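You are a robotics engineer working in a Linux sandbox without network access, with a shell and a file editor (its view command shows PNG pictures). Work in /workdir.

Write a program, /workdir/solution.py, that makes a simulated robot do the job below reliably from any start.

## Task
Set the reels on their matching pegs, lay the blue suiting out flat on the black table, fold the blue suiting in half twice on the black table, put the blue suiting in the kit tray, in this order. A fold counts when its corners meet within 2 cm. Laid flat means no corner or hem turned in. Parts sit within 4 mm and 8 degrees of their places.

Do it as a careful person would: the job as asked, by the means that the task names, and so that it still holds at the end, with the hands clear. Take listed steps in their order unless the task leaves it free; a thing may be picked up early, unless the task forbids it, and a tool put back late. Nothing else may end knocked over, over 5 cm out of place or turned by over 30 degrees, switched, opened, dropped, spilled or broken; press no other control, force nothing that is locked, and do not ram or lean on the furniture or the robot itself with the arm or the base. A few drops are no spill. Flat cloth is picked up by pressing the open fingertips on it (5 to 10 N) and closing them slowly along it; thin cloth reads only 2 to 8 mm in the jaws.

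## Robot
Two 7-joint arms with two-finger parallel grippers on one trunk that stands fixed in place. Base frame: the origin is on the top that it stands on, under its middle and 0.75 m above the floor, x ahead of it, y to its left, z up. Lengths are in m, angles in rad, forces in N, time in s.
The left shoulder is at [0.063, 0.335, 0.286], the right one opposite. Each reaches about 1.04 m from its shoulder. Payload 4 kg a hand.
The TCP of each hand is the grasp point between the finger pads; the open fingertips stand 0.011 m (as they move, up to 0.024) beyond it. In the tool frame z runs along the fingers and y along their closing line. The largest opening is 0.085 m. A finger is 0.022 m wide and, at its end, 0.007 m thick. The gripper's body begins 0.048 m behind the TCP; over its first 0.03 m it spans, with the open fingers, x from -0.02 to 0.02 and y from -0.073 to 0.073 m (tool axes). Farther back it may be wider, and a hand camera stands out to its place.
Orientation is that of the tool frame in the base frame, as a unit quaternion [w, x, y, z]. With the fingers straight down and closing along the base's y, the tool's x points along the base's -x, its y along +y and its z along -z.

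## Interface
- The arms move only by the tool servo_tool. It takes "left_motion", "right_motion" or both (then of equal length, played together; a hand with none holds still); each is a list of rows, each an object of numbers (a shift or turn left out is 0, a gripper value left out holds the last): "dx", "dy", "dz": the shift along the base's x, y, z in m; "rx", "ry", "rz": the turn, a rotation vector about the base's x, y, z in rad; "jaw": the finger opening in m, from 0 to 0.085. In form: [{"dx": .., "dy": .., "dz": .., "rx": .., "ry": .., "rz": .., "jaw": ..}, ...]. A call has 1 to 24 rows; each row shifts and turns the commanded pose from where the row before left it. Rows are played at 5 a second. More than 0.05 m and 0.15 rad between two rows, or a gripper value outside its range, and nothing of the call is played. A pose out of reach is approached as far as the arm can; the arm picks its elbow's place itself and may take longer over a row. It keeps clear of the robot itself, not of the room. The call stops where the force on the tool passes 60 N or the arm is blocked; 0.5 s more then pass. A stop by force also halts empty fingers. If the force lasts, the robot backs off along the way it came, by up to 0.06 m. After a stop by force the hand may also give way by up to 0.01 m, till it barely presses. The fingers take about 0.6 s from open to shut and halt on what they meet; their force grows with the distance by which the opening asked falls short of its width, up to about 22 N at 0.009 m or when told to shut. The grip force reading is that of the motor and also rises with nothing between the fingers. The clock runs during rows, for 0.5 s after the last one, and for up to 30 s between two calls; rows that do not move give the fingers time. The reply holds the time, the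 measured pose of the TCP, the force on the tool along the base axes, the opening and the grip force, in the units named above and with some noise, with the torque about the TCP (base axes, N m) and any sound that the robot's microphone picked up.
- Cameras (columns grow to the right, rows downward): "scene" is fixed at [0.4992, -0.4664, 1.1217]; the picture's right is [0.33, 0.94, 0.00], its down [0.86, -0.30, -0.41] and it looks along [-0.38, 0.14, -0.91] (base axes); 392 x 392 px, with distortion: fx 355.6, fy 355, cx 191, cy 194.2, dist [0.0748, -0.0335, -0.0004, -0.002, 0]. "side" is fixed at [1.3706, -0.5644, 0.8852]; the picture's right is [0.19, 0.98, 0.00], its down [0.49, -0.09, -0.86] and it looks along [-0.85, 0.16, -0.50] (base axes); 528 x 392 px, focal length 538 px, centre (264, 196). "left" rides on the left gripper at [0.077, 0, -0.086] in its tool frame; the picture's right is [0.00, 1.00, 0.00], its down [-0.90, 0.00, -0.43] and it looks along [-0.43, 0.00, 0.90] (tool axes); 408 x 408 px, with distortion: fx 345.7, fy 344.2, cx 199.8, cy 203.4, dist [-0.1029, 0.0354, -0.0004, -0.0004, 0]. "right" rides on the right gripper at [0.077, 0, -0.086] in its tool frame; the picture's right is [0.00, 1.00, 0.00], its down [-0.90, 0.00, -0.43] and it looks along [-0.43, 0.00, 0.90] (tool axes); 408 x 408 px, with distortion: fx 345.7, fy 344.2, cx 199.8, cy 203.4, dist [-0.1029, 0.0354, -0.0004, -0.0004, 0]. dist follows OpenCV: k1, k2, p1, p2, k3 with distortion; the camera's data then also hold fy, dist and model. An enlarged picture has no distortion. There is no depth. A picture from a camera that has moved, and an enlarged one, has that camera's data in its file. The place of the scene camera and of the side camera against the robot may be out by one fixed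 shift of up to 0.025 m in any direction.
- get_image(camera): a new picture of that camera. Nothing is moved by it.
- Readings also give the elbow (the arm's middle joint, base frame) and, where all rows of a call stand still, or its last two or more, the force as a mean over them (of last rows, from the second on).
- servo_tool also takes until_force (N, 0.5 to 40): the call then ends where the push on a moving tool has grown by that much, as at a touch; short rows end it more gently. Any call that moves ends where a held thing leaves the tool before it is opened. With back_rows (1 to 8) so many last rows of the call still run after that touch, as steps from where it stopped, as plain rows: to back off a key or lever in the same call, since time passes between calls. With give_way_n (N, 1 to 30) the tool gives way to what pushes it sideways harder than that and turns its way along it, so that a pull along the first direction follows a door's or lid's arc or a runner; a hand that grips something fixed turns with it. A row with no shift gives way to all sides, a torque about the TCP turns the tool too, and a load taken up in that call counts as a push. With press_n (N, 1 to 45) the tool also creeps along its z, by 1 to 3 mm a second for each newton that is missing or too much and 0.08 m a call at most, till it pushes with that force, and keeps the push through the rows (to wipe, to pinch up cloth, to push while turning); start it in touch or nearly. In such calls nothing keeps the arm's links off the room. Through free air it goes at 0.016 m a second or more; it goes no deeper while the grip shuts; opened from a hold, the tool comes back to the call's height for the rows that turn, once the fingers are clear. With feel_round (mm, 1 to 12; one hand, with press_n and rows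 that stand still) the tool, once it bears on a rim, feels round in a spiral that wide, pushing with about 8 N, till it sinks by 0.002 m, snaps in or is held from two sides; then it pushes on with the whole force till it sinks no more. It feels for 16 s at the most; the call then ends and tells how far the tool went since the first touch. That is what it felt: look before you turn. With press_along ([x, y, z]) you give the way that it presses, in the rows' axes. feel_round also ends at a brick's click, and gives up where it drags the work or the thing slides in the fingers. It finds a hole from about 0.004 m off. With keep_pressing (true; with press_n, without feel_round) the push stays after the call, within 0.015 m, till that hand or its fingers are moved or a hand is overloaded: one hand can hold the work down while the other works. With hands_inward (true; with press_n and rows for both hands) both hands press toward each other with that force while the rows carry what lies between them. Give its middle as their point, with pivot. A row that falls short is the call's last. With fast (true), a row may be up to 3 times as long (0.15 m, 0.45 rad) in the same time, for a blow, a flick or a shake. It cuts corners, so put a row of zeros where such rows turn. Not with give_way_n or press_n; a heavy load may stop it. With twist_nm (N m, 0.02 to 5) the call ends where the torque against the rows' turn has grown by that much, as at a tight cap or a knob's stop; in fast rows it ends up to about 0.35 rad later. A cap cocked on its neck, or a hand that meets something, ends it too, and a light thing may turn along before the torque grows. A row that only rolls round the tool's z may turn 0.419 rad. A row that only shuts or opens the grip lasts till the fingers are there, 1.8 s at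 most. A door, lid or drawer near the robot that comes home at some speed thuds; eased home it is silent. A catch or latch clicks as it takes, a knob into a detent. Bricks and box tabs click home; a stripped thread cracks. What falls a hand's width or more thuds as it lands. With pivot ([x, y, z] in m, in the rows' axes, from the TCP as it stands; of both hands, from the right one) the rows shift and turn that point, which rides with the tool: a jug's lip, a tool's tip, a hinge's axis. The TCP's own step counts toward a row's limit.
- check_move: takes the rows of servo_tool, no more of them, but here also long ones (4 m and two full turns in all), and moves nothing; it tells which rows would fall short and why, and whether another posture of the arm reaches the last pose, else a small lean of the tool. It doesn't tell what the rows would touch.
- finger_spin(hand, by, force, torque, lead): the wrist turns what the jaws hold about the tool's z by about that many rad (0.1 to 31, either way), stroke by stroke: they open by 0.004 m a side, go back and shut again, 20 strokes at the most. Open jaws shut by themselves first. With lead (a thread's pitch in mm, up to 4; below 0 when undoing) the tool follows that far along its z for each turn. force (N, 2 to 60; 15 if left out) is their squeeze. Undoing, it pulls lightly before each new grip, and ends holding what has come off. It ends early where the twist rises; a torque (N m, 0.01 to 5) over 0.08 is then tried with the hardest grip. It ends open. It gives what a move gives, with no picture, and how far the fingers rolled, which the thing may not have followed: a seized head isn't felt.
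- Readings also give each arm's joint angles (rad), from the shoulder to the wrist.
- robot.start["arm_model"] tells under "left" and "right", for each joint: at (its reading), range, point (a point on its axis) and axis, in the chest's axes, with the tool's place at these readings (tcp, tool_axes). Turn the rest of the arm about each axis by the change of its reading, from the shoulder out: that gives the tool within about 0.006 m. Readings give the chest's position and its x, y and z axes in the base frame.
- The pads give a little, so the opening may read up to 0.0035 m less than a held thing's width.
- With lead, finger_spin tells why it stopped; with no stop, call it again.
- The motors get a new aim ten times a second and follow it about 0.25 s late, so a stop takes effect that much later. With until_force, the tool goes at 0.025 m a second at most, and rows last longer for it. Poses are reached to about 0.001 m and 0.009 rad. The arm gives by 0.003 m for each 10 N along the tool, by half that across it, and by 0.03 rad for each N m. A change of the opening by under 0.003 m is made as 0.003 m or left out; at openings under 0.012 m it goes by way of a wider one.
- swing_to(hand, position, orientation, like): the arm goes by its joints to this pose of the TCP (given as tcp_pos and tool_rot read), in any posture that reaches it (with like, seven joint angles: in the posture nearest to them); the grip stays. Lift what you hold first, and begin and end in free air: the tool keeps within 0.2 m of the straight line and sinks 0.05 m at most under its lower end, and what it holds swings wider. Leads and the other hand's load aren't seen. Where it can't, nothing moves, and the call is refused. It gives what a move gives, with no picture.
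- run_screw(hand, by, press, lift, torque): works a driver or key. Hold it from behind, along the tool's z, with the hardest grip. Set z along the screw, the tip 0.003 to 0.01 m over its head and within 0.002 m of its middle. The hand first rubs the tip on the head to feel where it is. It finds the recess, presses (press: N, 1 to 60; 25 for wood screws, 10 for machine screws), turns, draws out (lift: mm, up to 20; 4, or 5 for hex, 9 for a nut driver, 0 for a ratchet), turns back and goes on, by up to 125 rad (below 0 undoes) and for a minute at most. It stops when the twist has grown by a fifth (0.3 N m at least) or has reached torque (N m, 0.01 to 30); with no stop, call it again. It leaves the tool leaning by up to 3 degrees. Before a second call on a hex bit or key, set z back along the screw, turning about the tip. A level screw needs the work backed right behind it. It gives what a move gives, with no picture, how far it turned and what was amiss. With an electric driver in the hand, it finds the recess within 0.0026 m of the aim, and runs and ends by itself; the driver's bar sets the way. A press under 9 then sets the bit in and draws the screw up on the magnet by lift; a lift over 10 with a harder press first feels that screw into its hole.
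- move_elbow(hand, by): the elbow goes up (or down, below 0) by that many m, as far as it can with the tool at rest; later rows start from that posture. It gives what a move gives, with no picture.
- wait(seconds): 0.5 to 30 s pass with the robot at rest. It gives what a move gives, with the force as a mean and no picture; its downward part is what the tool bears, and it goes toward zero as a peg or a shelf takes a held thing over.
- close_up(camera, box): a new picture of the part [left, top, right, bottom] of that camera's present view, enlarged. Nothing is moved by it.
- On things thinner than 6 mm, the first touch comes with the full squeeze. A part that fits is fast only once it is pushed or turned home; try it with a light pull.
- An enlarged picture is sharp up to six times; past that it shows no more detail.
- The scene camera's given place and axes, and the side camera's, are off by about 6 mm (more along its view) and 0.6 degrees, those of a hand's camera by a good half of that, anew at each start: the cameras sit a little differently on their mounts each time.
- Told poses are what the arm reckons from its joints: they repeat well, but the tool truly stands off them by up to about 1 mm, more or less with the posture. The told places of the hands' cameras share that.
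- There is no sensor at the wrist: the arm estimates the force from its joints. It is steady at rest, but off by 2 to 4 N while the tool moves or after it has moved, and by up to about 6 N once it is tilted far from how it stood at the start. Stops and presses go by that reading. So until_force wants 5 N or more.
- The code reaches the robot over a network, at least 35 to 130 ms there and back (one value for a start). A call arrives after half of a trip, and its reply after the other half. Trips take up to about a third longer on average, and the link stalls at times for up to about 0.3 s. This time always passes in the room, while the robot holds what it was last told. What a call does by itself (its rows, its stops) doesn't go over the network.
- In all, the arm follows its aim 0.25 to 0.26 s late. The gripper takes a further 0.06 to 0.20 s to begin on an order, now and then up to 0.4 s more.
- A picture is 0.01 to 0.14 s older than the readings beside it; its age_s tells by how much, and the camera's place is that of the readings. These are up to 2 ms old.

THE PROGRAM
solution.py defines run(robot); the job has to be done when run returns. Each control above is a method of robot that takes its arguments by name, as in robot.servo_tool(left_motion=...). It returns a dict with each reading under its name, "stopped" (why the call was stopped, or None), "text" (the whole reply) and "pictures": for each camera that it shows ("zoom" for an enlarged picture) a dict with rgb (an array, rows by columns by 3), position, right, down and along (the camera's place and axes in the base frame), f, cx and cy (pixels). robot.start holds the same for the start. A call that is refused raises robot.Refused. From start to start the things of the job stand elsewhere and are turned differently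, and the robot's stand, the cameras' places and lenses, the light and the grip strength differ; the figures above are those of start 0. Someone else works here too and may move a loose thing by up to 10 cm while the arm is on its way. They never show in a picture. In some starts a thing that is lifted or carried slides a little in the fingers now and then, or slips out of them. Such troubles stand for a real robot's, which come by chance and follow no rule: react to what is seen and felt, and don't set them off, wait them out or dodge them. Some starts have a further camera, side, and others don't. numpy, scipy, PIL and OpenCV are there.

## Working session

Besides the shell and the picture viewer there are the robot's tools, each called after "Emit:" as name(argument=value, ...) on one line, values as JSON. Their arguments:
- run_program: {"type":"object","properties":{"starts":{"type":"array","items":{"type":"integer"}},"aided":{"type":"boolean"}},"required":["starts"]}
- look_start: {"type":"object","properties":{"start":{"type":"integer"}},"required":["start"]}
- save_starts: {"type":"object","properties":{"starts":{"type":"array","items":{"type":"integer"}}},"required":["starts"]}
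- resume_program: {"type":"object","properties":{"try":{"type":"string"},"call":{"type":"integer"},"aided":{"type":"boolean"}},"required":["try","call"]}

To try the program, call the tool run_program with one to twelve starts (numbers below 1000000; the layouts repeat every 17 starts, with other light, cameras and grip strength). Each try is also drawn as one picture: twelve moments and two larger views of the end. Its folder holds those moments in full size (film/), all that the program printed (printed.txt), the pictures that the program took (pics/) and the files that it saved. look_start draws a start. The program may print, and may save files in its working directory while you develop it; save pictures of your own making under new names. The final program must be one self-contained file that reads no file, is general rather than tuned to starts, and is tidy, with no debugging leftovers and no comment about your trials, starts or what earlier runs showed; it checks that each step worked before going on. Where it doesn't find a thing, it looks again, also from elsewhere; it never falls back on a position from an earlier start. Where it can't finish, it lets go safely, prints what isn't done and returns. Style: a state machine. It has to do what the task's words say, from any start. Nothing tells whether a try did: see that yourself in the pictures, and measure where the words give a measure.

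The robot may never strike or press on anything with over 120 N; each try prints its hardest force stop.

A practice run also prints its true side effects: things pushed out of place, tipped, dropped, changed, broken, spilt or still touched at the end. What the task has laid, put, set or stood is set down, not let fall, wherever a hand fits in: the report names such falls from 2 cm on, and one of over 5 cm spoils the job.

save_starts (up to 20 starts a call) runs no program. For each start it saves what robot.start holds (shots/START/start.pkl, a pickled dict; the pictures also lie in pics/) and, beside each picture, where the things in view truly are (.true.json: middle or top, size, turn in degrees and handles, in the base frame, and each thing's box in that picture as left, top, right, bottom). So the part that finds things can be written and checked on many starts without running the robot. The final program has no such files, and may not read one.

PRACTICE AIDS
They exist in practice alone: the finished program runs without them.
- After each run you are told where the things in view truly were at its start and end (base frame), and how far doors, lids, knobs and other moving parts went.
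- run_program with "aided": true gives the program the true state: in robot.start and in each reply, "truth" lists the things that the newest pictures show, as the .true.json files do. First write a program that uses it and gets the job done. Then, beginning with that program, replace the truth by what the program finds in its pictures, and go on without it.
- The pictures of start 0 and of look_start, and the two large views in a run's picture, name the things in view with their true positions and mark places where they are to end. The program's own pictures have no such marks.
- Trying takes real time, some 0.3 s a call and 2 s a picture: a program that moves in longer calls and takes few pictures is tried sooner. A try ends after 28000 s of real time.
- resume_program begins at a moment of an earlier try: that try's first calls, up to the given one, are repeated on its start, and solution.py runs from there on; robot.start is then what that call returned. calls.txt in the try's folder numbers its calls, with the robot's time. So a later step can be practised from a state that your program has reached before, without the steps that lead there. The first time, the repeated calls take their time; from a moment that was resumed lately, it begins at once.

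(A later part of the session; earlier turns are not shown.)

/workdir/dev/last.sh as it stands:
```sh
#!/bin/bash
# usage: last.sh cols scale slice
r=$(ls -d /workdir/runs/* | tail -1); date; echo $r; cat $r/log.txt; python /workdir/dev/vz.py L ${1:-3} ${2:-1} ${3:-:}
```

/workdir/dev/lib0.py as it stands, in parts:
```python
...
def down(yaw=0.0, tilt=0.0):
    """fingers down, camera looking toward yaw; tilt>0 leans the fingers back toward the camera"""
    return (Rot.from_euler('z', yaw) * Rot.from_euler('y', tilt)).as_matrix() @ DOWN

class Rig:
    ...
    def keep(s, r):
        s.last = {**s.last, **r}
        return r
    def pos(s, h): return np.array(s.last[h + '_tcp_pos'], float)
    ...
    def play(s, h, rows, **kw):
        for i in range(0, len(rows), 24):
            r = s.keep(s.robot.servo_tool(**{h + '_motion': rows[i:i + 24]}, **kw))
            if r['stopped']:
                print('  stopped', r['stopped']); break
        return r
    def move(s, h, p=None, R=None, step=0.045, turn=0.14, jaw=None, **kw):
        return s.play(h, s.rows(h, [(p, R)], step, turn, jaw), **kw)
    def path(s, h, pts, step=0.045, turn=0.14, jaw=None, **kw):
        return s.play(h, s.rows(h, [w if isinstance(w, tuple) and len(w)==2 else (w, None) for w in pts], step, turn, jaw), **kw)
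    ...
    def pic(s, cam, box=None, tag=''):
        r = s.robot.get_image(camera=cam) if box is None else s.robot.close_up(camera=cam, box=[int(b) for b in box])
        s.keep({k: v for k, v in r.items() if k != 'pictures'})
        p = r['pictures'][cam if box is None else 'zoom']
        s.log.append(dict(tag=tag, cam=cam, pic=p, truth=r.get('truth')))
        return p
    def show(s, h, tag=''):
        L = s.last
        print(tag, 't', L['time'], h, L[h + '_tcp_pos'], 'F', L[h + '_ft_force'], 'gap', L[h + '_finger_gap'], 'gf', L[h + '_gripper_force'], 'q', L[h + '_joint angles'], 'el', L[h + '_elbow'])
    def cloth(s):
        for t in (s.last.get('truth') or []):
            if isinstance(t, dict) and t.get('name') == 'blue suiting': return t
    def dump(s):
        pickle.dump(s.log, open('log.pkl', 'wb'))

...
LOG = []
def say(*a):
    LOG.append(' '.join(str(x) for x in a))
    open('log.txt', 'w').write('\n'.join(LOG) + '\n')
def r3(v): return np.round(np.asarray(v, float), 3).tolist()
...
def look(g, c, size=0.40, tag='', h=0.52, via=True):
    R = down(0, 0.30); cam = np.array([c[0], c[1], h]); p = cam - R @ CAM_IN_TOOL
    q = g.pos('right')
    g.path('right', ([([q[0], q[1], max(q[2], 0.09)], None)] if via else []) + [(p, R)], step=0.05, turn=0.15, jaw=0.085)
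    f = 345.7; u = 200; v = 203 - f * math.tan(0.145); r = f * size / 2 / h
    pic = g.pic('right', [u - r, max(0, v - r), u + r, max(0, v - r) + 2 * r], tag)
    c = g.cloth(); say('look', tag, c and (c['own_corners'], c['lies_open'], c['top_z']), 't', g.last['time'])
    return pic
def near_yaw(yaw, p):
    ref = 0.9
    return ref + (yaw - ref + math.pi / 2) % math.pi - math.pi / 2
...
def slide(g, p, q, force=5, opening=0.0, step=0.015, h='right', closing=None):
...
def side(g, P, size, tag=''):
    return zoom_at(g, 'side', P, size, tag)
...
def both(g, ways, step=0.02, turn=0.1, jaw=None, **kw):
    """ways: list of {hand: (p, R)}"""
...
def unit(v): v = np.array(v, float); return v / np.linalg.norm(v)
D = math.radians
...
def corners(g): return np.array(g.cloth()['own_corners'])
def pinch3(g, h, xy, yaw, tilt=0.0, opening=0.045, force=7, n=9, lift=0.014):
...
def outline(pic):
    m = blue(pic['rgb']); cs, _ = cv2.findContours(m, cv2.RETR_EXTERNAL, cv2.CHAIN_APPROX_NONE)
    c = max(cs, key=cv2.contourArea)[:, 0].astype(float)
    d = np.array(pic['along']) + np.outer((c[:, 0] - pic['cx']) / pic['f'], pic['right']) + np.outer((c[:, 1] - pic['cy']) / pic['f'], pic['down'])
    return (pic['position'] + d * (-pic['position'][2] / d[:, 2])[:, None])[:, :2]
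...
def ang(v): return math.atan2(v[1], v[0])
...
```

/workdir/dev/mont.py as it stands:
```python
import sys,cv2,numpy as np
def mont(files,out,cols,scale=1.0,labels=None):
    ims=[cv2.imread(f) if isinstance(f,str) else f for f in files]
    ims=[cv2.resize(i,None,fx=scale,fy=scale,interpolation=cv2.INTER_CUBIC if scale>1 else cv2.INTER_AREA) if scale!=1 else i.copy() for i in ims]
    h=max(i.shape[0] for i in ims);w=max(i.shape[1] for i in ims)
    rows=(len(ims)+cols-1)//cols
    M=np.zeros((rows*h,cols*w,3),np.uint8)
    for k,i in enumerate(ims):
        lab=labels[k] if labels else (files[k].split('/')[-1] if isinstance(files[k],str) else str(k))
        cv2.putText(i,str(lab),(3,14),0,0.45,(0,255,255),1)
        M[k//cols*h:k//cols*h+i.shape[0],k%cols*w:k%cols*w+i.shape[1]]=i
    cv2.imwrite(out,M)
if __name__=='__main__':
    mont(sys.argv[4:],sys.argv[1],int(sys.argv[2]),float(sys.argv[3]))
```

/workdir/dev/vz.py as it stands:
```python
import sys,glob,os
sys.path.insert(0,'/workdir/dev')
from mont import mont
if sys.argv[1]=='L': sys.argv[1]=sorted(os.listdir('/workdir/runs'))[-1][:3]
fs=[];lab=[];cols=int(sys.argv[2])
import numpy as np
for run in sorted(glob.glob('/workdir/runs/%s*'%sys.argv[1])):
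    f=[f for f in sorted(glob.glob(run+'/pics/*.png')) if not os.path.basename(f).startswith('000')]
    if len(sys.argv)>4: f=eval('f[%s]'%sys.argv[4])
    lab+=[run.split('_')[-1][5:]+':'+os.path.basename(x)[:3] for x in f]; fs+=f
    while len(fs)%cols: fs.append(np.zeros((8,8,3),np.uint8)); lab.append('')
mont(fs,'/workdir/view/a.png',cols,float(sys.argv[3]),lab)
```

View /workdir/view/a.png

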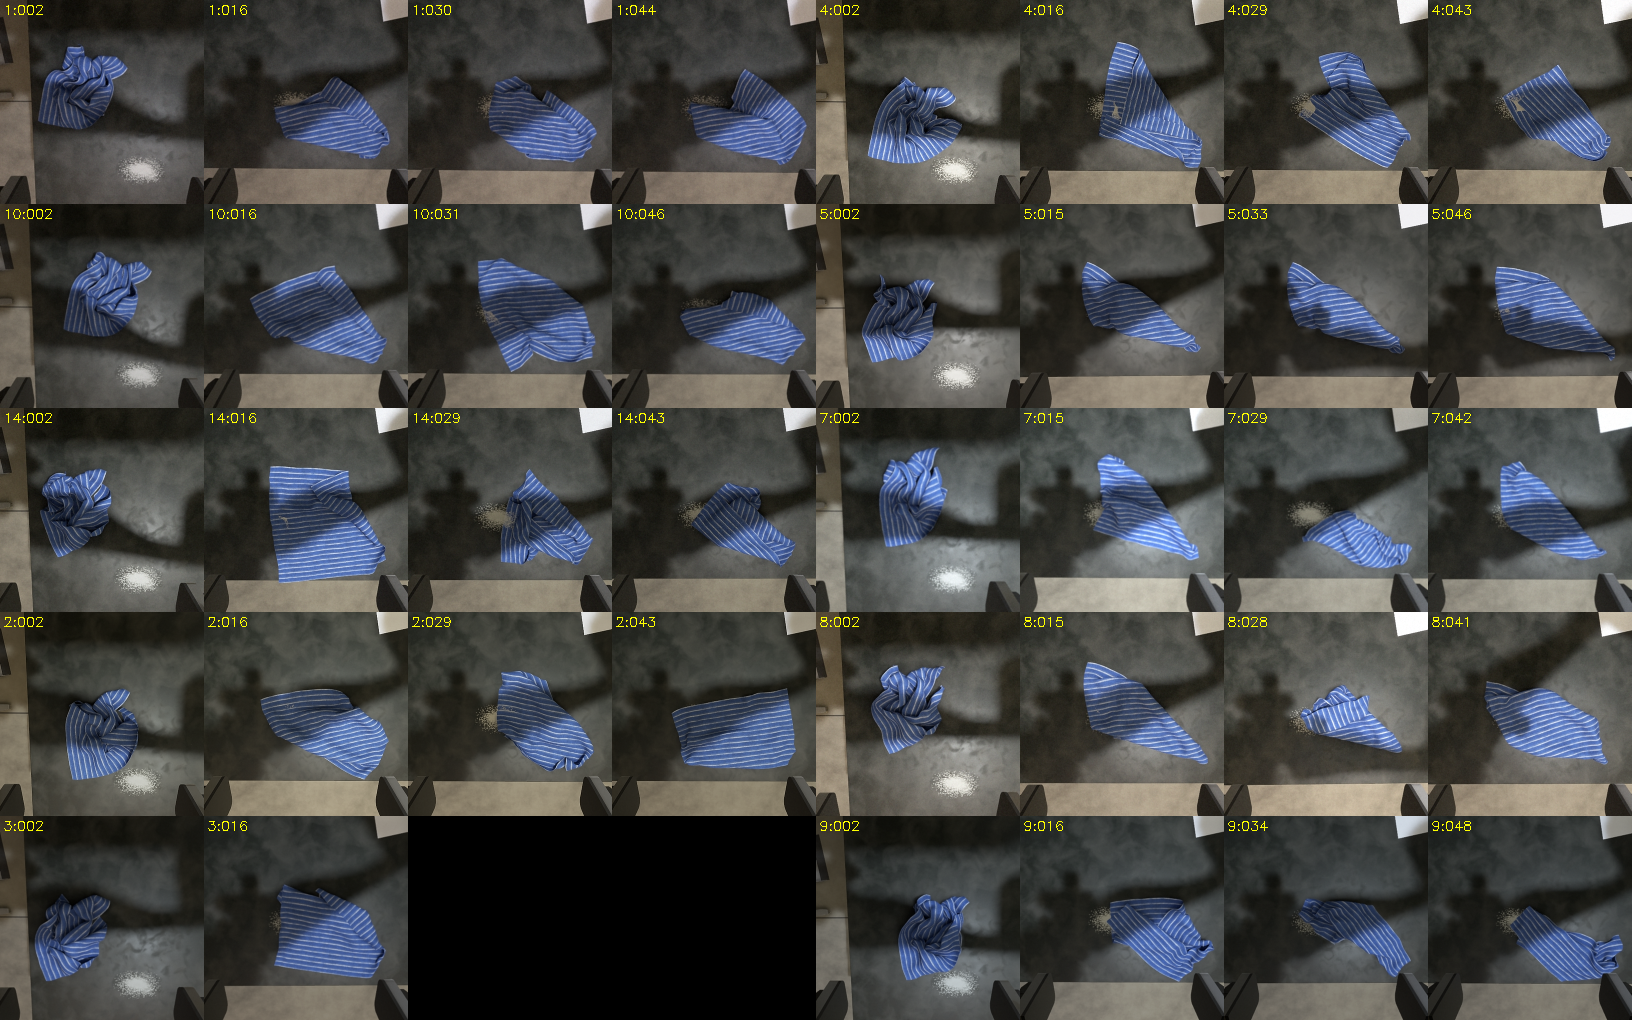

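```bash
cd /workdir; python - <<'EOF'
import sys,glob,cv2
sys.path.insert(0,'dev')
from mont import mont
ims=[];lab=[]
for s,ks in [(1,[1,2,3]),(10,[1,2,3]),(14,[1,2,3]),(3,[1]),(2,[1,3]),(5,[1]),(7,[1]),(8,[1,3])]:
    f=[f for f in sorted(glob.glob(f'runs/017_start{s}/pics/*.png')) if '/000' not in f]
    for k in ks:
        ims.append(cv2.imread(f[k])[215:345,278:408]); lab.append(f'{s}.{k}')
mont(ims,'view/a.png',8,1.6,lab)
EOF
cat runs/017_start5/printed.txt | head
```

```text
(no output)
```

View /workdir/view/a.png

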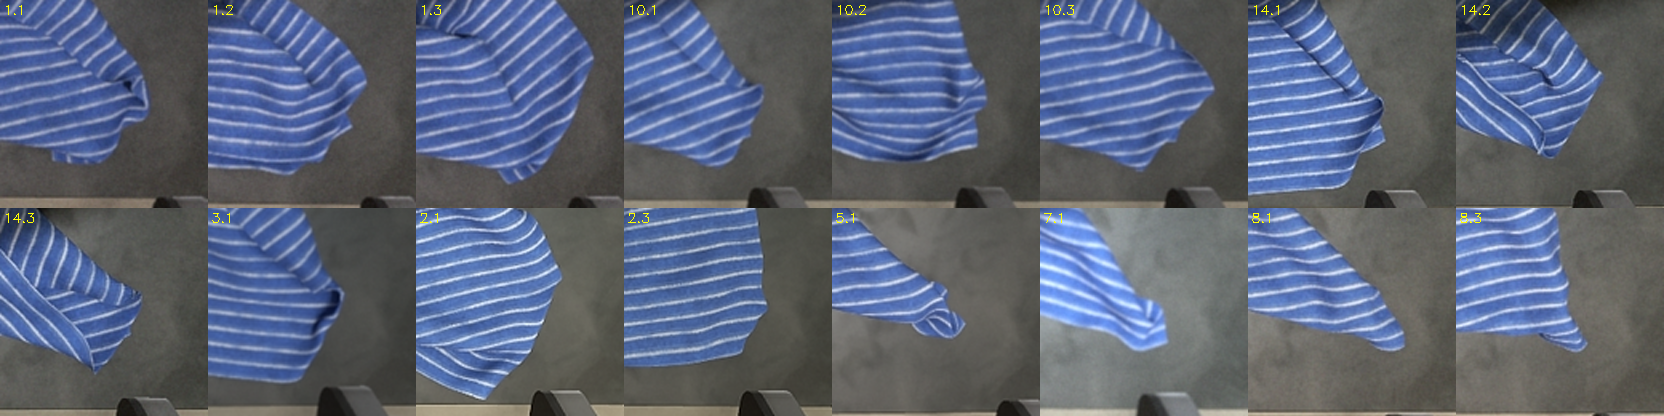

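```bash
cd /workdir
cat > dev/e15.py <<'EOF'
def run(robot):
    g = Rig(robot); g.keep(robot.wait(seconds=0.5))
    g.cams={'side':g.pic('side')}
    for k,inset,w,back in [(3,0.036,0.045,0.025),(2,0.048,0.04,0.035),(0,0.042,0.04,0.03),(1,0.048,0.04,0.0)]:
        C=corners(g)[:,:2]; m=C.mean(0); o=unit(C[k]-m)
        P=C[k]-o*inset
        yaw=near_yaw(ang(o)-math.pi/2,P)
        pinch3(g,'right',P,yaw,0,w)
        g.path('right',[[*(P-o*0.04),0.11],[*(P-o*0.02+o*back),0.065]],step=0.02)
        side(g,[*P,0.04],0.2)
        g.path('right',[[*(P-o*0.02),0.024]],step=0.01)
        g.play('right',[{'jaw':0.0}]*2,press_n=6)
        side(g,[*P,0.03],0.2)
        n=8; d=o*0.025/n
        g.play('right',[{'jaw':float(j),'dx':float(d[0]),'dy':float(d[1])} for j in np.linspace(0,w+0.01,n+1)[1:]]+[{'rz':0.001}]*2,press_n=6)
        say(g.last['right_finger_gap'])
        g.play('right',[{'dz':0.03}]*3)
        side(g,[*P,0.02],0.2)
        say(corners(g).tolist(), g.cloth()['lies_open'], g.cloth()['top_z'])
    look(g,m,0.42,'end')
    g.dump()
EOF
cat dev/lib0.py dev/e15.py > solution.py
```

```text
(no output)
```

Emit:
resume_program(try="runs/006_start0", call=30, aided=true)

```text
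start 0: the program ran to its end; ended at 136 s after 52 calls; force stops 0; side effects: none; picture: runs/018_start0/film.png
truly, at the start (base frame, m): kit tray middle [0.19, -0.056, 0.02], turned -4.0 degrees; cream thread reel middle [0.235, -0.129, 0.031], turned -4.0 degrees; teal thread reel middle [0.131, -0.114, 0.031], turned -4.0 degrees; orange thread reel middle [0.149, -0.033, 0.031], turned -4.0 degrees; purple thread reel middle [0.246, -0.048, 0.031], turned -4.0 degrees; blue suiting middle [0.043, -0.79, 0.013], its own corners [[-0.052, -0.8, 0.0], [-0.028, -0.708, 0.0], [0.006, -0.696, 0.003], [0.137, -0.892, 0.0]], 33% lying open; black table top [-0.057, -0.129, 0.0], turned 90.0 degrees; kit tray top [0.188, -0.086, 0.005], turned -4.0 degrees
truly, at the end (base frame, m): kit tray middle [0.19, -0.056, 0.02], turned -4.0 degrees; cream thread reel middle [0.235, -0.129, 0.031], turned -4.0 degrees; teal thread reel middle [0.131, -0.114, 0.031], turned -4.0 degrees; orange thread reel middle [0.149, -0.033, 0.031], turned -4.0 degrees; purple thread reel middle [0.246, -0.048, 0.031], turned -4.0 degrees; blue suiting middle [0.134, -0.748, 0.002], its own corners [[-0.003, -0.888, 0.0], [0.023, -0.634, 0.0], [0.271, -0.604, 0.004], [0.229, -0.838, 0.0]], 86% lying open; black table top [-0.057, -0.129, 0.0], turned 90.0 degrees; kit tray top [0.188, -0.086, 0.005], turned -4.0 degrees
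```

```bash
cd /workdir; dev/last.sh 3 0.6 -13:;  python - <<'EOF'
import cv2,numpy as np
a=cv2.imread('/workdir/view/a.png'); h=a.shape[0]//5
b=np.hstack([a[:2*h],a[2*h:4*h]]); c=cv2.resize(a[4*h:,:h],(2*h,2*h))
cv2.imwrite('/workdir/view/a.png',np.hstack([b,c]))
EOF
```

```text
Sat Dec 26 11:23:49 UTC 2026
/workdir/runs/018_start0
pinch right [0.207, -0.837] z 0.0228 6.4 0.0253 gap 0.002 0.002 dt 4.7
0.0556
[[-0.004, -0.912, 0.0], [0.001, -0.631, 0.0], [0.28, -0.626, 0.001], [0.235, -0.862, 0.0]] 0.91 0.011
pinch right [0.244, -0.657] z 0.0236 6.9 0.025 gap 0.0012 0.0012 dt 4.7
0.0508
[[0.048, -0.867, 0.0], [0.052, -0.587, 0.0], [0.324, -0.621, 0.0], [0.284, -0.807, 0.0]] 0.86 0.026
pinch right [0.076, -0.835] z 0.0238 7.1 0.0251 gap 0.0012 0.0012 dt 4.7
0.05
[[0.013, -0.879, 0.0], [0.011, -0.63, 0.0], [0.282, -0.616, 0.004], [0.241, -0.85, 0.0]] 0.86 0.018
pinch right [0.047, -0.662] z 0.0236 6.5 0.0252 gap 0.002 0.002 dt 4.7
0.0508
[[-0.003, -0.888, 0.0], [0.023, -0.634, 0.0], [0.271, -0.604, 0.004], [0.229, -0.838, 0.0]] 0.86 0.026
look end ([[-0.003, -0.888, 0.0], [0.023, -0.634, 0.0], [0.271, -0.604, 0.004], [0.229, -0.838, 0.0]], 0.86, 0.026) t 136.0
```

View /workdir/view/a.png

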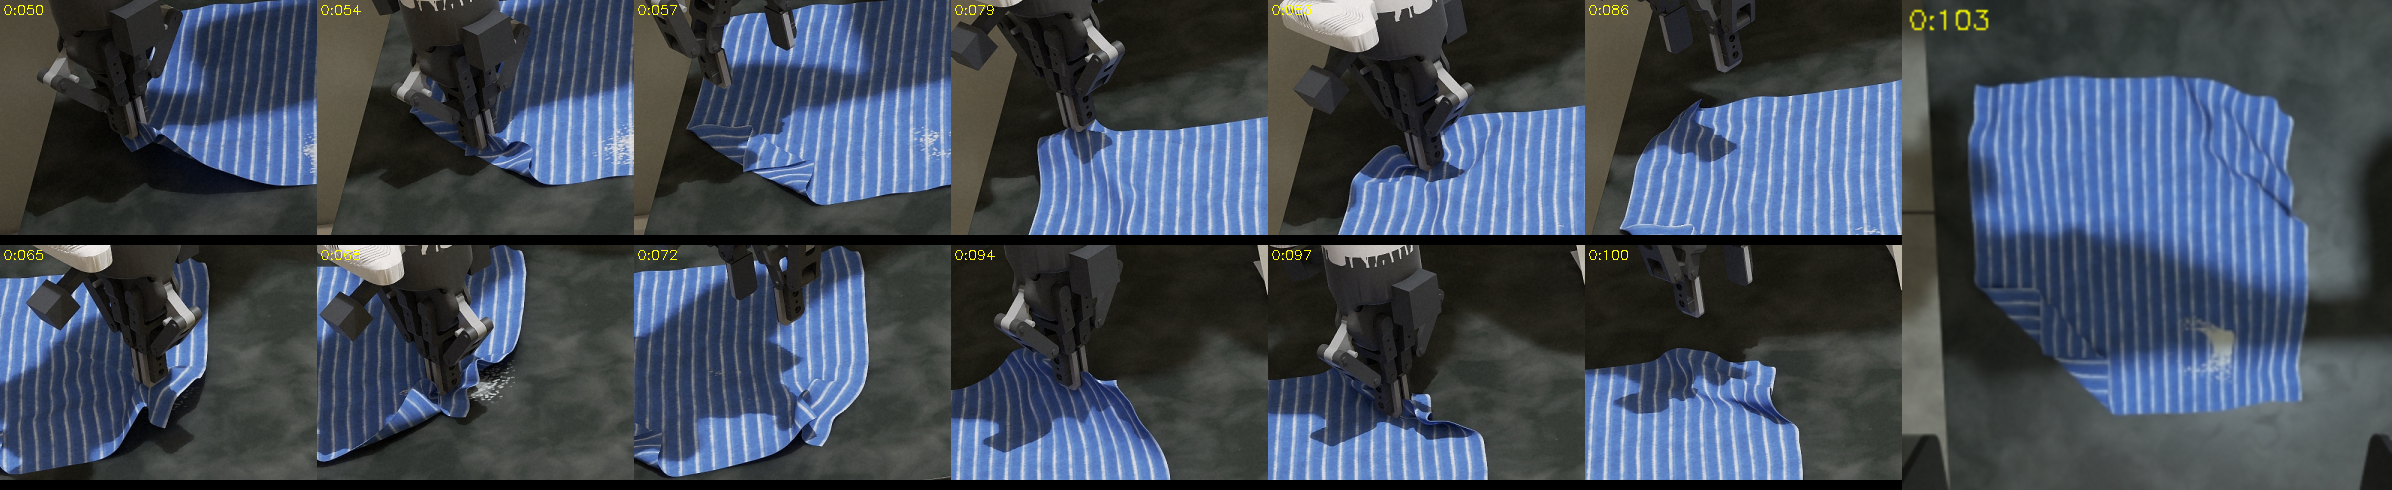

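```bash
cd /workdir; cat > dev/e16.py <<'EOF'
def run(robot):
    g = Rig(robot)
    g.move('right',[0.12,-0.72,0.32],down(D(90)))
    g.path('left',[([0.40,-0.25,0.28],down(D(80),D(35))),([0.27,-0.44,0.2],None)])
    g.show('left')
    first=True
    for z in (0.025,0.32):
      for tilt in (30,45,60):
        for x,y in ((0.04,-0.5),(0.08,-0.46),(0.08,-0.51),(0.12,-0.42),(0.12,-0.47),(0.16,-0.47),(0.22,-0.52),(0.22,-0.58),(0.39,-0.46),(0.34,-0.52)):
            s=''
            for az in (45,60,75,90,105):
                rows=g.rows('left',[([x,y,z],down(D(az),D(tilt)))],step=1,turn=3)
                r=robot.check_move(left_motion=rows)
                t=r['text']
                if t[:40] not in [l[:40] for l in LOG] and len([l for l in LOG if not l.startswith('#')])<6: say(t[:300].replace('\n',' '))
                s+= ' %d:%s'%(az,'ok' if 'short' not in t else ('self' if ('itself' in t or 'own' in t) else 'far'))
            say('#',z,tilt,x,y,s)
EOF
cat dev/lib0.py dev/e16.py > solution.py
```

```text
(no output)
```

Emit:
run_program(starts=[0])

```text
start 0: the program ran to its end; ended at 26 s after 302 calls; force stops 0; side effects: none; picture: runs/019_start0/film.png
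truly, at the start (base frame, m): kit tray middle [0.19, -0.056, 0.02], turned -4.0 degrees; cream thread reel middle [0.235, -0.129, 0.031], turned -4.0 degrees; teal thread reel middle [0.131, -0.114, 0.031], turned -4.0 degrees; orange thread reel middle [0.149, -0.033, 0.031], turned -4.0 degrees; purple thread reel middle [0.246, -0.048, 0.031], turned -4.0 degrees; blue suiting middle [0.043, -0.79, 0.013], its own corners [[-0.052, -0.8, 0.0], [-0.028, -0.708, 0.0], [0.006, -0.696, 0.003], [0.137, -0.892, 0.0]], 33% lying open; black table top [-0.057, -0.129, 0.0], turned 90.0 degrees; kit tray top [0.188, -0.086, 0.005], turned -4.0 degrees
truly, at the end (base frame, m): kit tray middle [0.19, -0.056, 0.02], turned -4.0 degrees; cream thread reel middle [0.235, -0.129, 0.031], turned -4.0 degrees; teal thread reel middle [0.131, -0.114, 0.031], turned -4.0 degrees; orange thread reel middle [0.149, -0.033, 0.031], turned -4.0 degrees; purple thread reel middle [0.246, -0.048, 0.031], turned -4.0 degrees; blue suiting middle [0.043, -0.79, 0.013], its own corners [[-0.052, -0.8, 0.0], [-0.028, -0.708, 0.0], [0.006, -0.696, 0.003], [0.137, -0.892, 0.0]], 33% lying open; black table top [-0.057, -0.129, 0.0], turned 90.0 degrees; kit tray top [0.188, -0.086, 0.005], turned -4.0 degrees; small card sheet middle [-0.107, -0.345, 0.0], its own corners [[0.025, -0.47, 0.0], [-0.034, -0.179, 0.0], [-0.24, -0.221, 0.001], [-0.18, -0.512, 0.0]], 100% lying open
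 t 7.0 left [0.2701, -0.4407, 0.2003] F [0.8, -0.5, -1.7] gap 0.0852 gf 0.1 q [1.161, 0.941, -0.066, 0.89, -0.356, 0.815, 0.74] el [0.201, 0.021, 0.534]
```

```bash
cd /workdir; cat $(ls -d runs/* | tail -1)/log.txt
```

```text
left hand would fall short: row 1 (row 1: the arm would meet the other arm; short by 0.028 m and 0.052 rad; no clear posture reaches the last pose from here; it does with the tool turned by [-0.367, 0.367, 0.0] rad about the base axes)
# 0.025 30 0.04 -0.5  45:far 60:far 75:far 90:far 105:far
# 0.025 30 0.08 -0.46  45:far 60:far 75:far 90:far 105:far
# 0.025 30 0.08 -0.51  45:far 60:far 75:far 90:far 105:far
# 0.025 30 0.12 -0.42  45:far 60:far 75:far 90:far 105:far
every row is in reach
# 0.025 30 0.12 -0.47  45:ok 60:ok 75:far 90:far 105:far
# 0.025 30 0.16 -0.47  45:ok 60:ok 75:ok 90:far 105:far
# 0.025 30 0.22 -0.52  45:far 60:far 75:ok 90:ok 105:ok
# 0.025 30 0.22 -0.58  45:far 60:far 75:far 90:far 105:far
# 0.025 30 0.39 -0.46  45:far 60:far 75:ok 90:ok 105:ok
# 0.025 30 0.34 -0.52  45:far 60:far 75:far 90:far 105:ok
# 0.025 45 0.04 -0.5  45:ok 60:far 75:far 90:far 105:far
# 0.025 45 0.08 -0.46  45:far 60:far 75:far 90:far 105:far
# 0.025 45 0.08 -0.51  45:ok 60:ok 75:far 90:far 105:far
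# 0.025 45 0.12 -0.42  45:far 60:far 75:far 90:far 105:far
# 0.025 45 0.12 -0.47  45:ok 60:far 75:far 90:far 105:far
# 0.025 45 0.16 -0.47  45:ok 60:ok 75:ok 90:ok 105:far
# 0.025 45 0.22 -0.52  45:far 60:ok 75:ok 90:ok 105:ok
# 0.025 45 0.22 -0.58  45:far 60:far 75:ok 90:ok 105:far
# 0.025 45 0.39 -0.46  45:far 60:far 75:ok 90:ok 105:ok
# 0.025 45 0.34 -0.52  45:far 60:far 75:ok 90:ok 105:ok
# 0.025 60 0.04 -0.5  45:far 60:far 75:far 90:far 105:far
# 0.025 60 0.08 -0.46  45:far 60:far 75:far 90:far 105:far
# 0.025 60 0.08 -0.51  45:ok 60:ok 75:far 90:far 105:far
# 0.025 60 0.12 -0.42  45:far 60:far 75:far 90:far 105:far
# 0.025 60 0.12 -0.47  45:ok 60:far 75:far 90:far 105:far
# 0.025 60 0.16 -0.47  45:ok 60:ok 75:ok 90:ok 105:far
# 0.025 60 0.22 -0.52  45:far 60:ok 75:ok 90:ok 105:ok
# 0.025 60 0.22 -0.58  45:far 60:far 75:ok 90:ok 105:far
# 0.025 60 0.39 -0.46  45:far 60:ok 75:ok 90:ok 105:ok
# 0.025 60 0.34 -0.52  45:far 60:far 75:ok 90:ok 105:ok
# 0.32 30 0.04 -0.5  45:far 60:far 75:far 90:far 105:far
# 0.32 30 0.08 -0.46  45:far 60:far 75:far 90:far 105:far
# 0.32 30 0.08 -0.51  45:far 60:far 75:far 90:far 105:far
# 0.32 30 0.12 -0.42  45:far 60:far 75:far 90:far 105:far
# 0.32 30 0.12 -0.47  45:far 60:far 75:far 90:far 105:far
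# 0.32 30 0.16 -0.47  45:far 60:far 75:ok 90:ok 105:far
# 0.32 30 0.22 -0.52  45:far 60:far 75:far 90:far 105:far
# 0.32 30 0.22 -0.58  45:far 60:far 75:far 90:far 105:far
# 0.32 30 0.39 -0.46  45:far 60:far 75:far 90:far 105:far
# 0.32 30 0.34 -0.52  45:far 60:far 75:far 90:far 105:far
# 0.32 45 0.04 -0.5  45:far 60:far 75:far 90:far 105:far
# 0.32 45 0.08 -0.46  45:far 60:far 75:far 90:far 105:far
# 0.32 45 0.08 -0.51  45:far 60:ok 75:far 90:far 105:far
# 0.32 45 0.12 -0.42  45:far 60:far 75:far 90:far 105:far
# 0.32 45 0.12 -0.47  45:ok 60:ok 75:far 90:far 105:far
# 0.32 45 0.16 -0.47  45:ok 60:ok 75:ok 90:ok 105:far
# 0.32 45 0.22 -0.52  45:far 60:far 75:ok 90:ok 105:ok
# 0.32 45 0.22 -0.58  45:far 60:far 75:far 90:far 105:far
# 0.32 45 0.39 -0.46  45:far 60:far 75:ok 90:ok 105:ok
# 0.32 45 0.34 -0.52  45:far 60:far 75:far 90:ok 105:ok
# 0.32 60 0.04 -0.5  45:far 60:far 75:far 90:far 105:far
# 0.32 60 0.08 -0.46  45:far 60:far 75:far 90:far 105:far
# 0.32 60 0.08 -0.51  45:ok 60:far 75:far 90:far 105:far
# 0.32 60 0.12 -0.42  45:far 60:far 75:far 90:far 105:far
# 0.32 60 0.12 -0.47  45:ok 60:ok 75:far 90:far 105:far
# 0.32 60 0.16 -0.47  45:ok 60:ok 75:ok 90:ok 105:far
# 0.32 60 0.22 -0.52  45:far 60:ok 75:ok 90:ok 105:ok
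# 0.32 60 0.22 -0.58  45:far 60:far 75:ok 90:ok 105:ok
# 0.32 60 0.39 -0.46  45:far 60:far 75:ok 90:ok 105:ok
# 0.32 60 0.34 -0.52  45:far 60:far 75:ok 90:ok 105:ok
```

```bash
cd /workdir
cat > dev/e17.py <<'EOF'
def run(robot):
    g = Rig(robot); g.keep(robot.wait(seconds=0.5))
    g.cams={'side':g.pic('side')}
    w=0.04; T=D(45)
    def two(rows,**kw): g.keep(robot.servo_tool(left_motion=rows,right_motion=rows,**kw))
    for v in range(3):
        C=corners(g)[:,:2]
        ey=unit(C[2]-C[3]); ex=np.array([ey[1],-ey[0]]); a=ang(ex)
        PR=C[3]-ex*(0.008+w/2)+ey*0.02; PL=C[2]-ex*(0.008+w/2)-ey*0.02
        sep=0.245
        pinch3(g,'right',PR,a+D(90),0,w)
        if v==0: g.path('left',[([0.42,-0.25,0.22],down(D(80),D(35)))],jaw=w)
        pinch3(g,'left',PL,a+D(90),T,w)
        def at(x,z,az=90): return {'left':([x,-0.49,z],down(D(az),T)),'right':([x,-0.49-sep,z],down(D(90)))}
        both(g,[at(0.28,0.15),at(0.2,0.30,80),at(0.105,0.32,60)],step=0.035)
        side(g,[0.12,-0.6,0.15],0.45)
        if v==0:
            both(g,[at(0.14,0.27,65),at(0.22,0.17,80),at(0.33,0.07),at(0.385,0.06),at(0.385,0.035)],step=0.025)
            side(g,[0.33,-0.6,0.02],0.36)
            two([{'jaw':0.03},{'dz':0.03},{'dz':0.04}])
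        elif v==1:
            both(g,[at(0.14,0.27,65),at(0.22,0.17,80),at(0.33,0.07),at(0.345,0.055),at(0.335,0.03)],step=0.025)
            side(g,[0.33,-0.6,0.02],0.36)
            two([{'jaw':0.03},{'dz':0.03},{'dz':0.04}])
        else:
            both(g,[at(0.14,0.27,65),at(0.22,0.17,80),at(0.33,0.055),at(0.322,0.024)],step=0.025)
            side(g,[0.33,-0.6,0.02],0.36)
            two([{'jaw':0.0}]*2,press_n=6,press_along=[0,0,-1])
            two([{'jaw':float(j),'dx':0.003} for j in np.linspace(0,0.045,8)[1:]]+[{'rz':0.001}]*2,press_n=6,press_along=[0,0,-1])
            two([{'dz':0.03}]*3)
        g.move('left',[0.42,-0.27,0.2])
        look(g,[0.22,-0.6],0.42,'laid')
        if v==0:
            C=corners(g)[:,:2]; p=(C[0]+C[1])/2+[0.02,0]
            slide(g,p,p+[-0.06,0.0])
            look(g,[0.22,-0.6],0.42,'back')
    g.dump()
EOF
cat dev/lib0.py dev/e17.py > solution.py
```

```text
(no output)
```

Emit:
resume_program(try="runs/013_start0", call=37, aided=true)

```text
start 0: the program ran to its end; ended at 180 s after 60 calls; force stops 0; side effects: none; picture: runs/020_start0/film.png
truly, at the start (base frame, m): kit tray middle [0.19, -0.056, 0.02], turned -4.0 degrees; cream thread reel middle [0.235, -0.129, 0.031], turned -4.0 degrees; teal thread reel middle [0.131, -0.114, 0.031], turned -4.0 degrees; orange thread reel middle [0.149, -0.033, 0.031], turned -4.0 degrees; purple thread reel middle [0.246, -0.048, 0.031], turned -4.0 degrees; blue suiting middle [0.043, -0.79, 0.013], its own corners [[-0.052, -0.8, 0.0], [-0.028, -0.708, 0.0], [0.006, -0.696, 0.003], [0.137, -0.892, 0.0]], 33% lying open; black table top [-0.057, -0.129, 0.0], turned 90.0 degrees; kit tray top [0.188, -0.086, 0.005], turned -4.0 degrees
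truly, at the end (base frame, m): kit tray middle [0.19, -0.056, 0.02], turned -4.0 degrees; cream thread reel middle [0.235, -0.129, 0.031], turned -4.0 degrees; teal thread reel middle [0.131, -0.114, 0.031], turned -4.0 degrees; orange thread reel middle [0.149, -0.033, 0.031], turned -4.0 degrees; purple thread reel middle [0.246, -0.048, 0.031], turned -4.0 degrees; blue suiting middle [0.202, -0.703, 0.012], its own corners [[0.198, -0.801, 0.0], [0.119, -0.626, 0.0], [0.188, -0.745, 0.0], [0.333, -0.742, 0.0]], 38% lying open; black table top [-0.057, -0.129, 0.0], turned 90.0 degrees; kit tray top [0.188, -0.086, 0.005], turned -4.0 degrees
  stopped stopped in row 2 (left hand): the held thing left the tool; the commanded pose is now the measured one
```

```bash
cd /workdir; dev/last.sh 4 0.8 -10:
```

```text
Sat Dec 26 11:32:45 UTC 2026
/workdir/runs/020_start0
pinch right [0.326, -0.696] z 0.0234 8.4 0.0254 gap 0.004 0.002 dt 4.7
pinch left [0.315, -0.451] z 0.0249 5.9 0.0261 gap 0.0068 0.002 dt 5.2
both err [0.019, 0.0, -0.005] [-0.0, 0.0, 0.0] gaps 0.002 0.002 F [0.9, 0.9, -2.6] [2.4, 0.9, -0.7]
both err [0.0, 0.001, 0.0] [0.0, -0.0, -0.001] gaps 0.002 0.002 F [2.7, 2.1, -4.5] [1.0, 1.0, 0.9]
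look laid ([[0.143, -0.741, 0.0], [0.163, -0.455, 0.0], [0.396, -0.47, -0.064], [0.385, -0.756, -0.056]], 0.82, 0.007) t 113.1
slide [0.173, -0.598] [0.113, -0.598] z 0.0259 [1.8, 0.6, 0.4] [0.113, -0.598, 0.025] [3.3, 0.4, 2.5] dt 0.8 1.4
look back ([[0.099, -0.741, 0.0], [0.12, -0.456, 0.0], [0.406, -0.47, -0.004], [0.389, -0.754, -0.011]], 0.99, 0.009) t 120.5
pinch right [0.362, -0.732] z 0.0232 6.5 0.0253 gap 0.0052 0.002 dt 5.1
pinch left [0.377, -0.488] z 0.0248 5.3 0.0252 gap 0.0032 0.0 dt 5.1
both err [0.019, 0.001, -0.004] [-0.0, 0.0, 0.0] gaps 0.0 0.002 F [3.1, 2.0, -1.7] [2.6, 0.0, -0.7]
both err [0.0, -0.0, -0.001] [-0.001, 0.0, -0.001] gaps 0.0 0.002 F [2.1, 0.8, -3.4] [0.5, 0.5, 2.1]
look laid ([[0.198, -0.801, 0.0], [0.119, -0.626, 0.0], [0.188, -0.745, 0.0], [0.333, -0.742, 0.0]], 0.38, 0.043) t 151.8
pinch right [0.314, -0.77] z 0.1997 1.6 0.1861 gap 0.0 0.0 dt 4.7
pinch left [0.209, -0.773] z 0.1529 -1.9 0.1163 gap 0.0 0.0 dt 4.8
both err [0.248, 0.068, -0.188] [0.189, 0.028, -0.121] gaps 0.0 0.0 F [1.8, 0.6, -2.5] [1.2, 1.4, 1.4]
both err [0.017, 0.063, 0.118] [-0.032, 0.03, 0.175] gaps 0.0 0.0 F [2.6, -0.3, -4.1] [1.9, 0.7, 0.8]
look laid ([[0.198, -0.801, 0.0], [0.119, -0.626, 0.0], [0.188, -0.745, 0.0], [0.333, -0.742, 0.0]], 0.38, 0.043) t 179.6
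```

View /workdir/view/a.png

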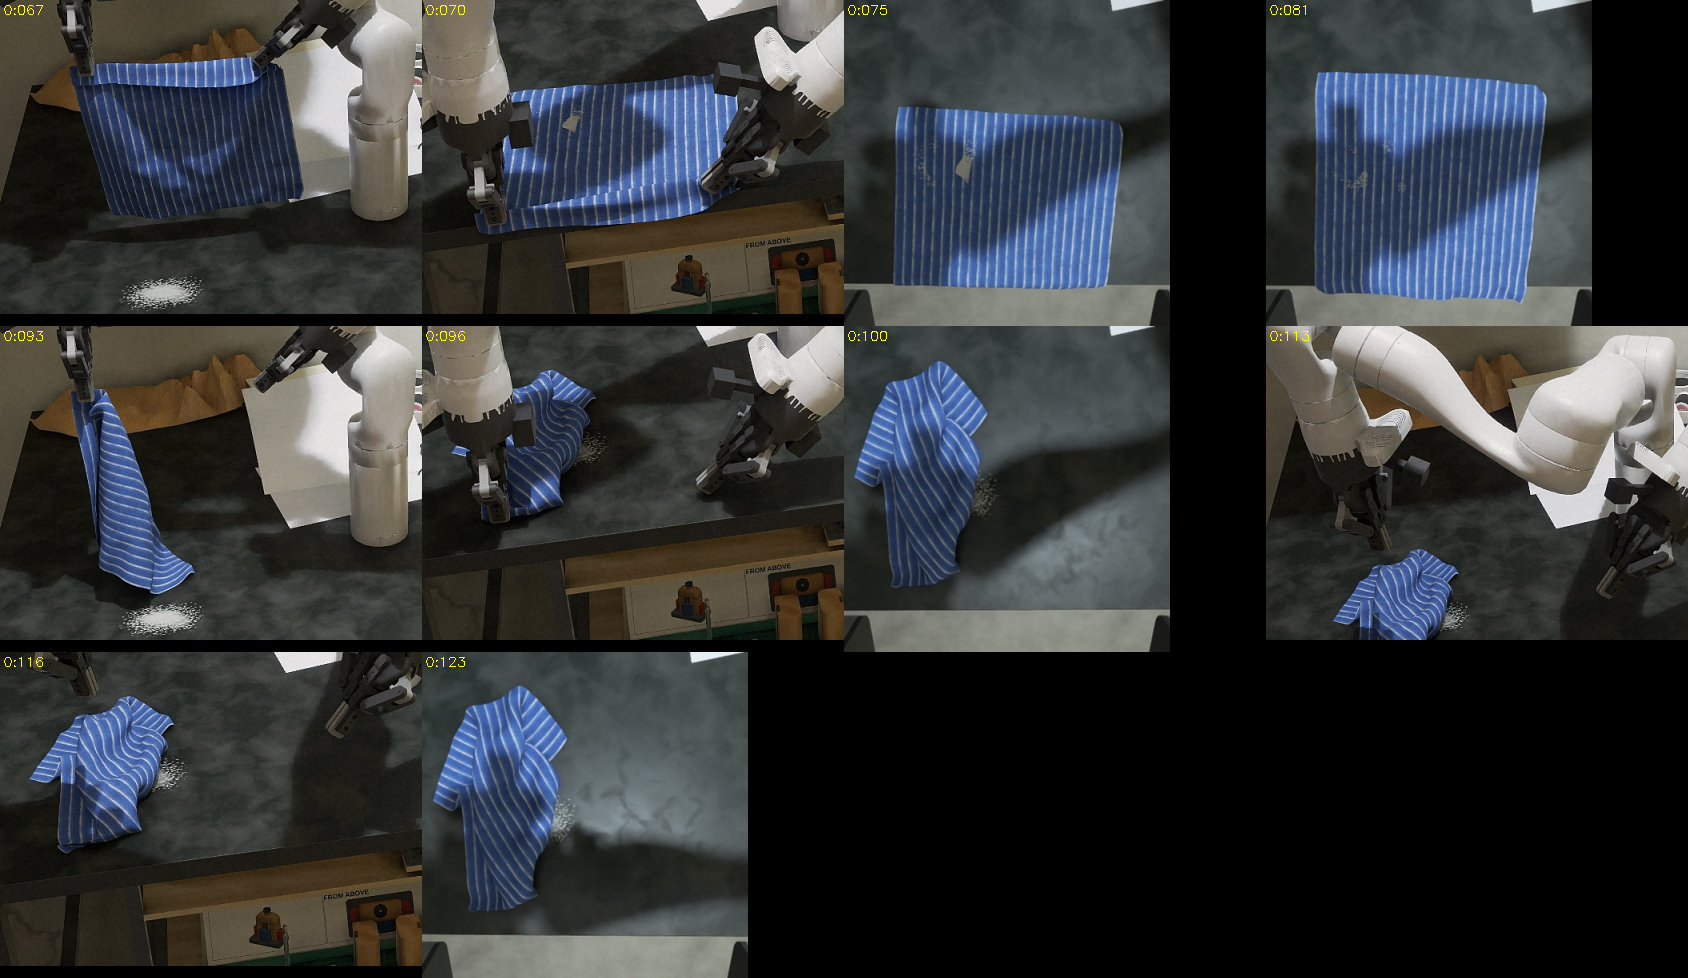

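```bash
cd /workdir
cat > dev/e18.py <<'EOF'
def rel(g):
    C=corners(g); return np.round((C-C[1])[:,:2]*1000).astype(int).tolist(), r3(C[:,2])
def run(robot):
    g = Rig(robot); g.keep(robot.wait(seconds=0.5))
    g.cams={'side':g.pic('side')}
    u=np.array([0,1.]); h='right'
    pic=look(g,[0.28,-0.5],0.3,'0'); say(rel(g))
    for inside,outside,still in [(0.03,0.012,1.0),(0.045,0.012,1.0),(0.035,0.008,0.0)]:
        O=outline(pic); xm=(O[:,0].min()+O[:,0].max())/2
        ye=O[abs(O[:,0]-xm)<0.012][:,1].max(); w=inside+outside
        P=np.array([xm,ye+(outside-inside)/2])
        g.path(h,[([*P,0.08],down(0)),([*P,0.022],None)],jaw=w,step=0.05,turn=0.15)
        g.play(h,[{'jaw':w}]*3,press_n=7); n=10
        g.play(h,[{'jaw':float(j),'dy':-still*w/2/n,'rz':0.001*(-1)**i} for i,j in enumerate(np.linspace(w,0,n+1)[1:])]+[{'rz':0.001}],press_n=7)
        g0=g.last['right_finger_gap']
        g.play(h,[{'dz':0.007}]*2); say('gap',g0,g.last['right_finger_gap'])
        P=g.pos(h)[:2]
        g.path(h,[[*(P-u*0.02),0.08],[*(P-u*0.08),0.19],[*(P-u*0.18),0.19]],step=0.025)
        P=P-u*0.18
        side(g,[*P,0.11],0.25); say(g.cloth()['own_corners'],g.last['right_finger_gap'])
        g.path(h,[[*(P+u*0.04),0.145],[*(P+u*0.10),0.075],[*(P+u*0.17),0.035]],step=0.015)
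        side(g,[*(P+u*0.1),0.04],0.25)
        g.play(h,[{'jaw':0.025},{'dy':0.015,'dz':0.003},{'dy':0.015,'dz':0.02},{'dz':0.04}])
        pic=look(g,P+u*0.1,0.3,'A'); say(rel(g))
    g.dump()
EOF
cat dev/lib0.py dev/e18.py > solution.py
```

```text
(no output)
```

Emit:
resume_program(try="runs/015_start0", call=68, aided=true)

```text
start 0: the program ran to its end; ended at 205 s after 37 calls; force stops 0; side effects: none; picture: runs/021_start0/film.png
truly, at the start (base frame, m): kit tray middle [0.19, -0.056, 0.02], turned -4.0 degrees; cream thread reel middle [0.235, -0.129, 0.031], turned -4.0 degrees; teal thread reel middle [0.131, -0.114, 0.031], turned -4.0 degrees; orange thread reel middle [0.149, -0.033, 0.031], turned -4.0 degrees; purple thread reel middle [0.246, -0.048, 0.031], turned -4.0 degrees; blue suiting middle [0.043, -0.79, 0.013], its own corners [[-0.052, -0.8, 0.0], [-0.028, -0.708, 0.0], [0.006, -0.696, 0.003], [0.137, -0.892, 0.0]], 33% lying open; black table top [-0.057, -0.129, 0.0], turned 90.0 degrees; kit tray top [0.188, -0.086, 0.005], turned -4.0 degrees
truly, at the end (base frame, m): kit tray middle [0.19, -0.056, 0.02], turned -4.0 degrees; cream thread reel middle [0.235, -0.129, 0.031], turned -4.0 degrees; teal thread reel middle [0.131, -0.114, 0.031], turned -4.0 degrees; orange thread reel middle [0.149, -0.033, 0.031], turned -4.0 degrees; purple thread reel middle [0.246, -0.048, 0.031], turned -4.0 degrees; blue suiting middle [0.282, -0.532, 0.006], its own corners [[0.182, -0.56, 0.0], [0.228, -0.588, 0.001], [0.215, -0.574, 0.0], [0.21, -0.588, 0.005]], 26% lying open; black table top [-0.057, -0.129, 0.0], turned 90.0 degrees; kit tray top [0.188, -0.086, 0.005], turned -4.0 degrees
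```

```bash
cd /workdir; dev/last.sh 3 0.7 -9:
```

```text
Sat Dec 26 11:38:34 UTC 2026
/workdir/runs/021_start0
look 0 ([[0.217, -0.579, 0.013], [0.241, -0.568, 0.0], [0.227, -0.575, 0.0], [0.224, -0.574, 0.01]], 0.25, 0.023) t 146.3
([[-24, -11], [0, 0], [-14, -7], [-17, -6]], [0.013, 0.0, 0.0, 0.01])
gap 0.0084 0.0032
[[0.223, -0.65, 0.029], [0.254, -0.624, 0.029], [0.233, -0.636, 0.023], [0.231, -0.648, 0.028]] 0.0032
look A ([[0.226, -0.598, 0.003], [0.25, -0.586, 0.0], [0.236, -0.603, 0.0], [0.231, -0.602, 0.004]], 0.25, 0.022) t 166.5
([[-24, -12], [0, 0], [-14, -17], [-19, -16]], [0.003, 0.0, 0.0, 0.004])
gap 0.0072 0.0036
[[0.223, -0.693, 0.061], [0.258, -0.648, 0.041], [0.225, -0.663, 0.045], [0.233, -0.678, 0.052]] 0.0036
look A ([[0.211, -0.6, 0.002], [0.232, -0.598, 0.0], [0.212, -0.602, 0.0], [0.219, -0.604, 0.002]], 0.24, 0.035) t 186.1
([[-21, -2], [0, 0], [-20, -4], [-13, -6]], [0.002, 0.0, 0.0, 0.002])
gap 0.0036 0.0024
[[0.2, -0.666, 0.074], [0.24, -0.63, 0.034], [0.235, -0.625, 0.032], [0.23, -0.636, 0.051]] 0.0024
look A ([[0.182, -0.56, 0.0], [0.228, -0.588, 0.001], [0.215, -0.574, 0.0], [0.21, -0.588, 0.005]], 0.26, 0.031) t 205.4
([[-46, 28], [0, 0], [-13, 14], [-18, 0]], [0.0, 0.001, 0.0, 0.005])
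```

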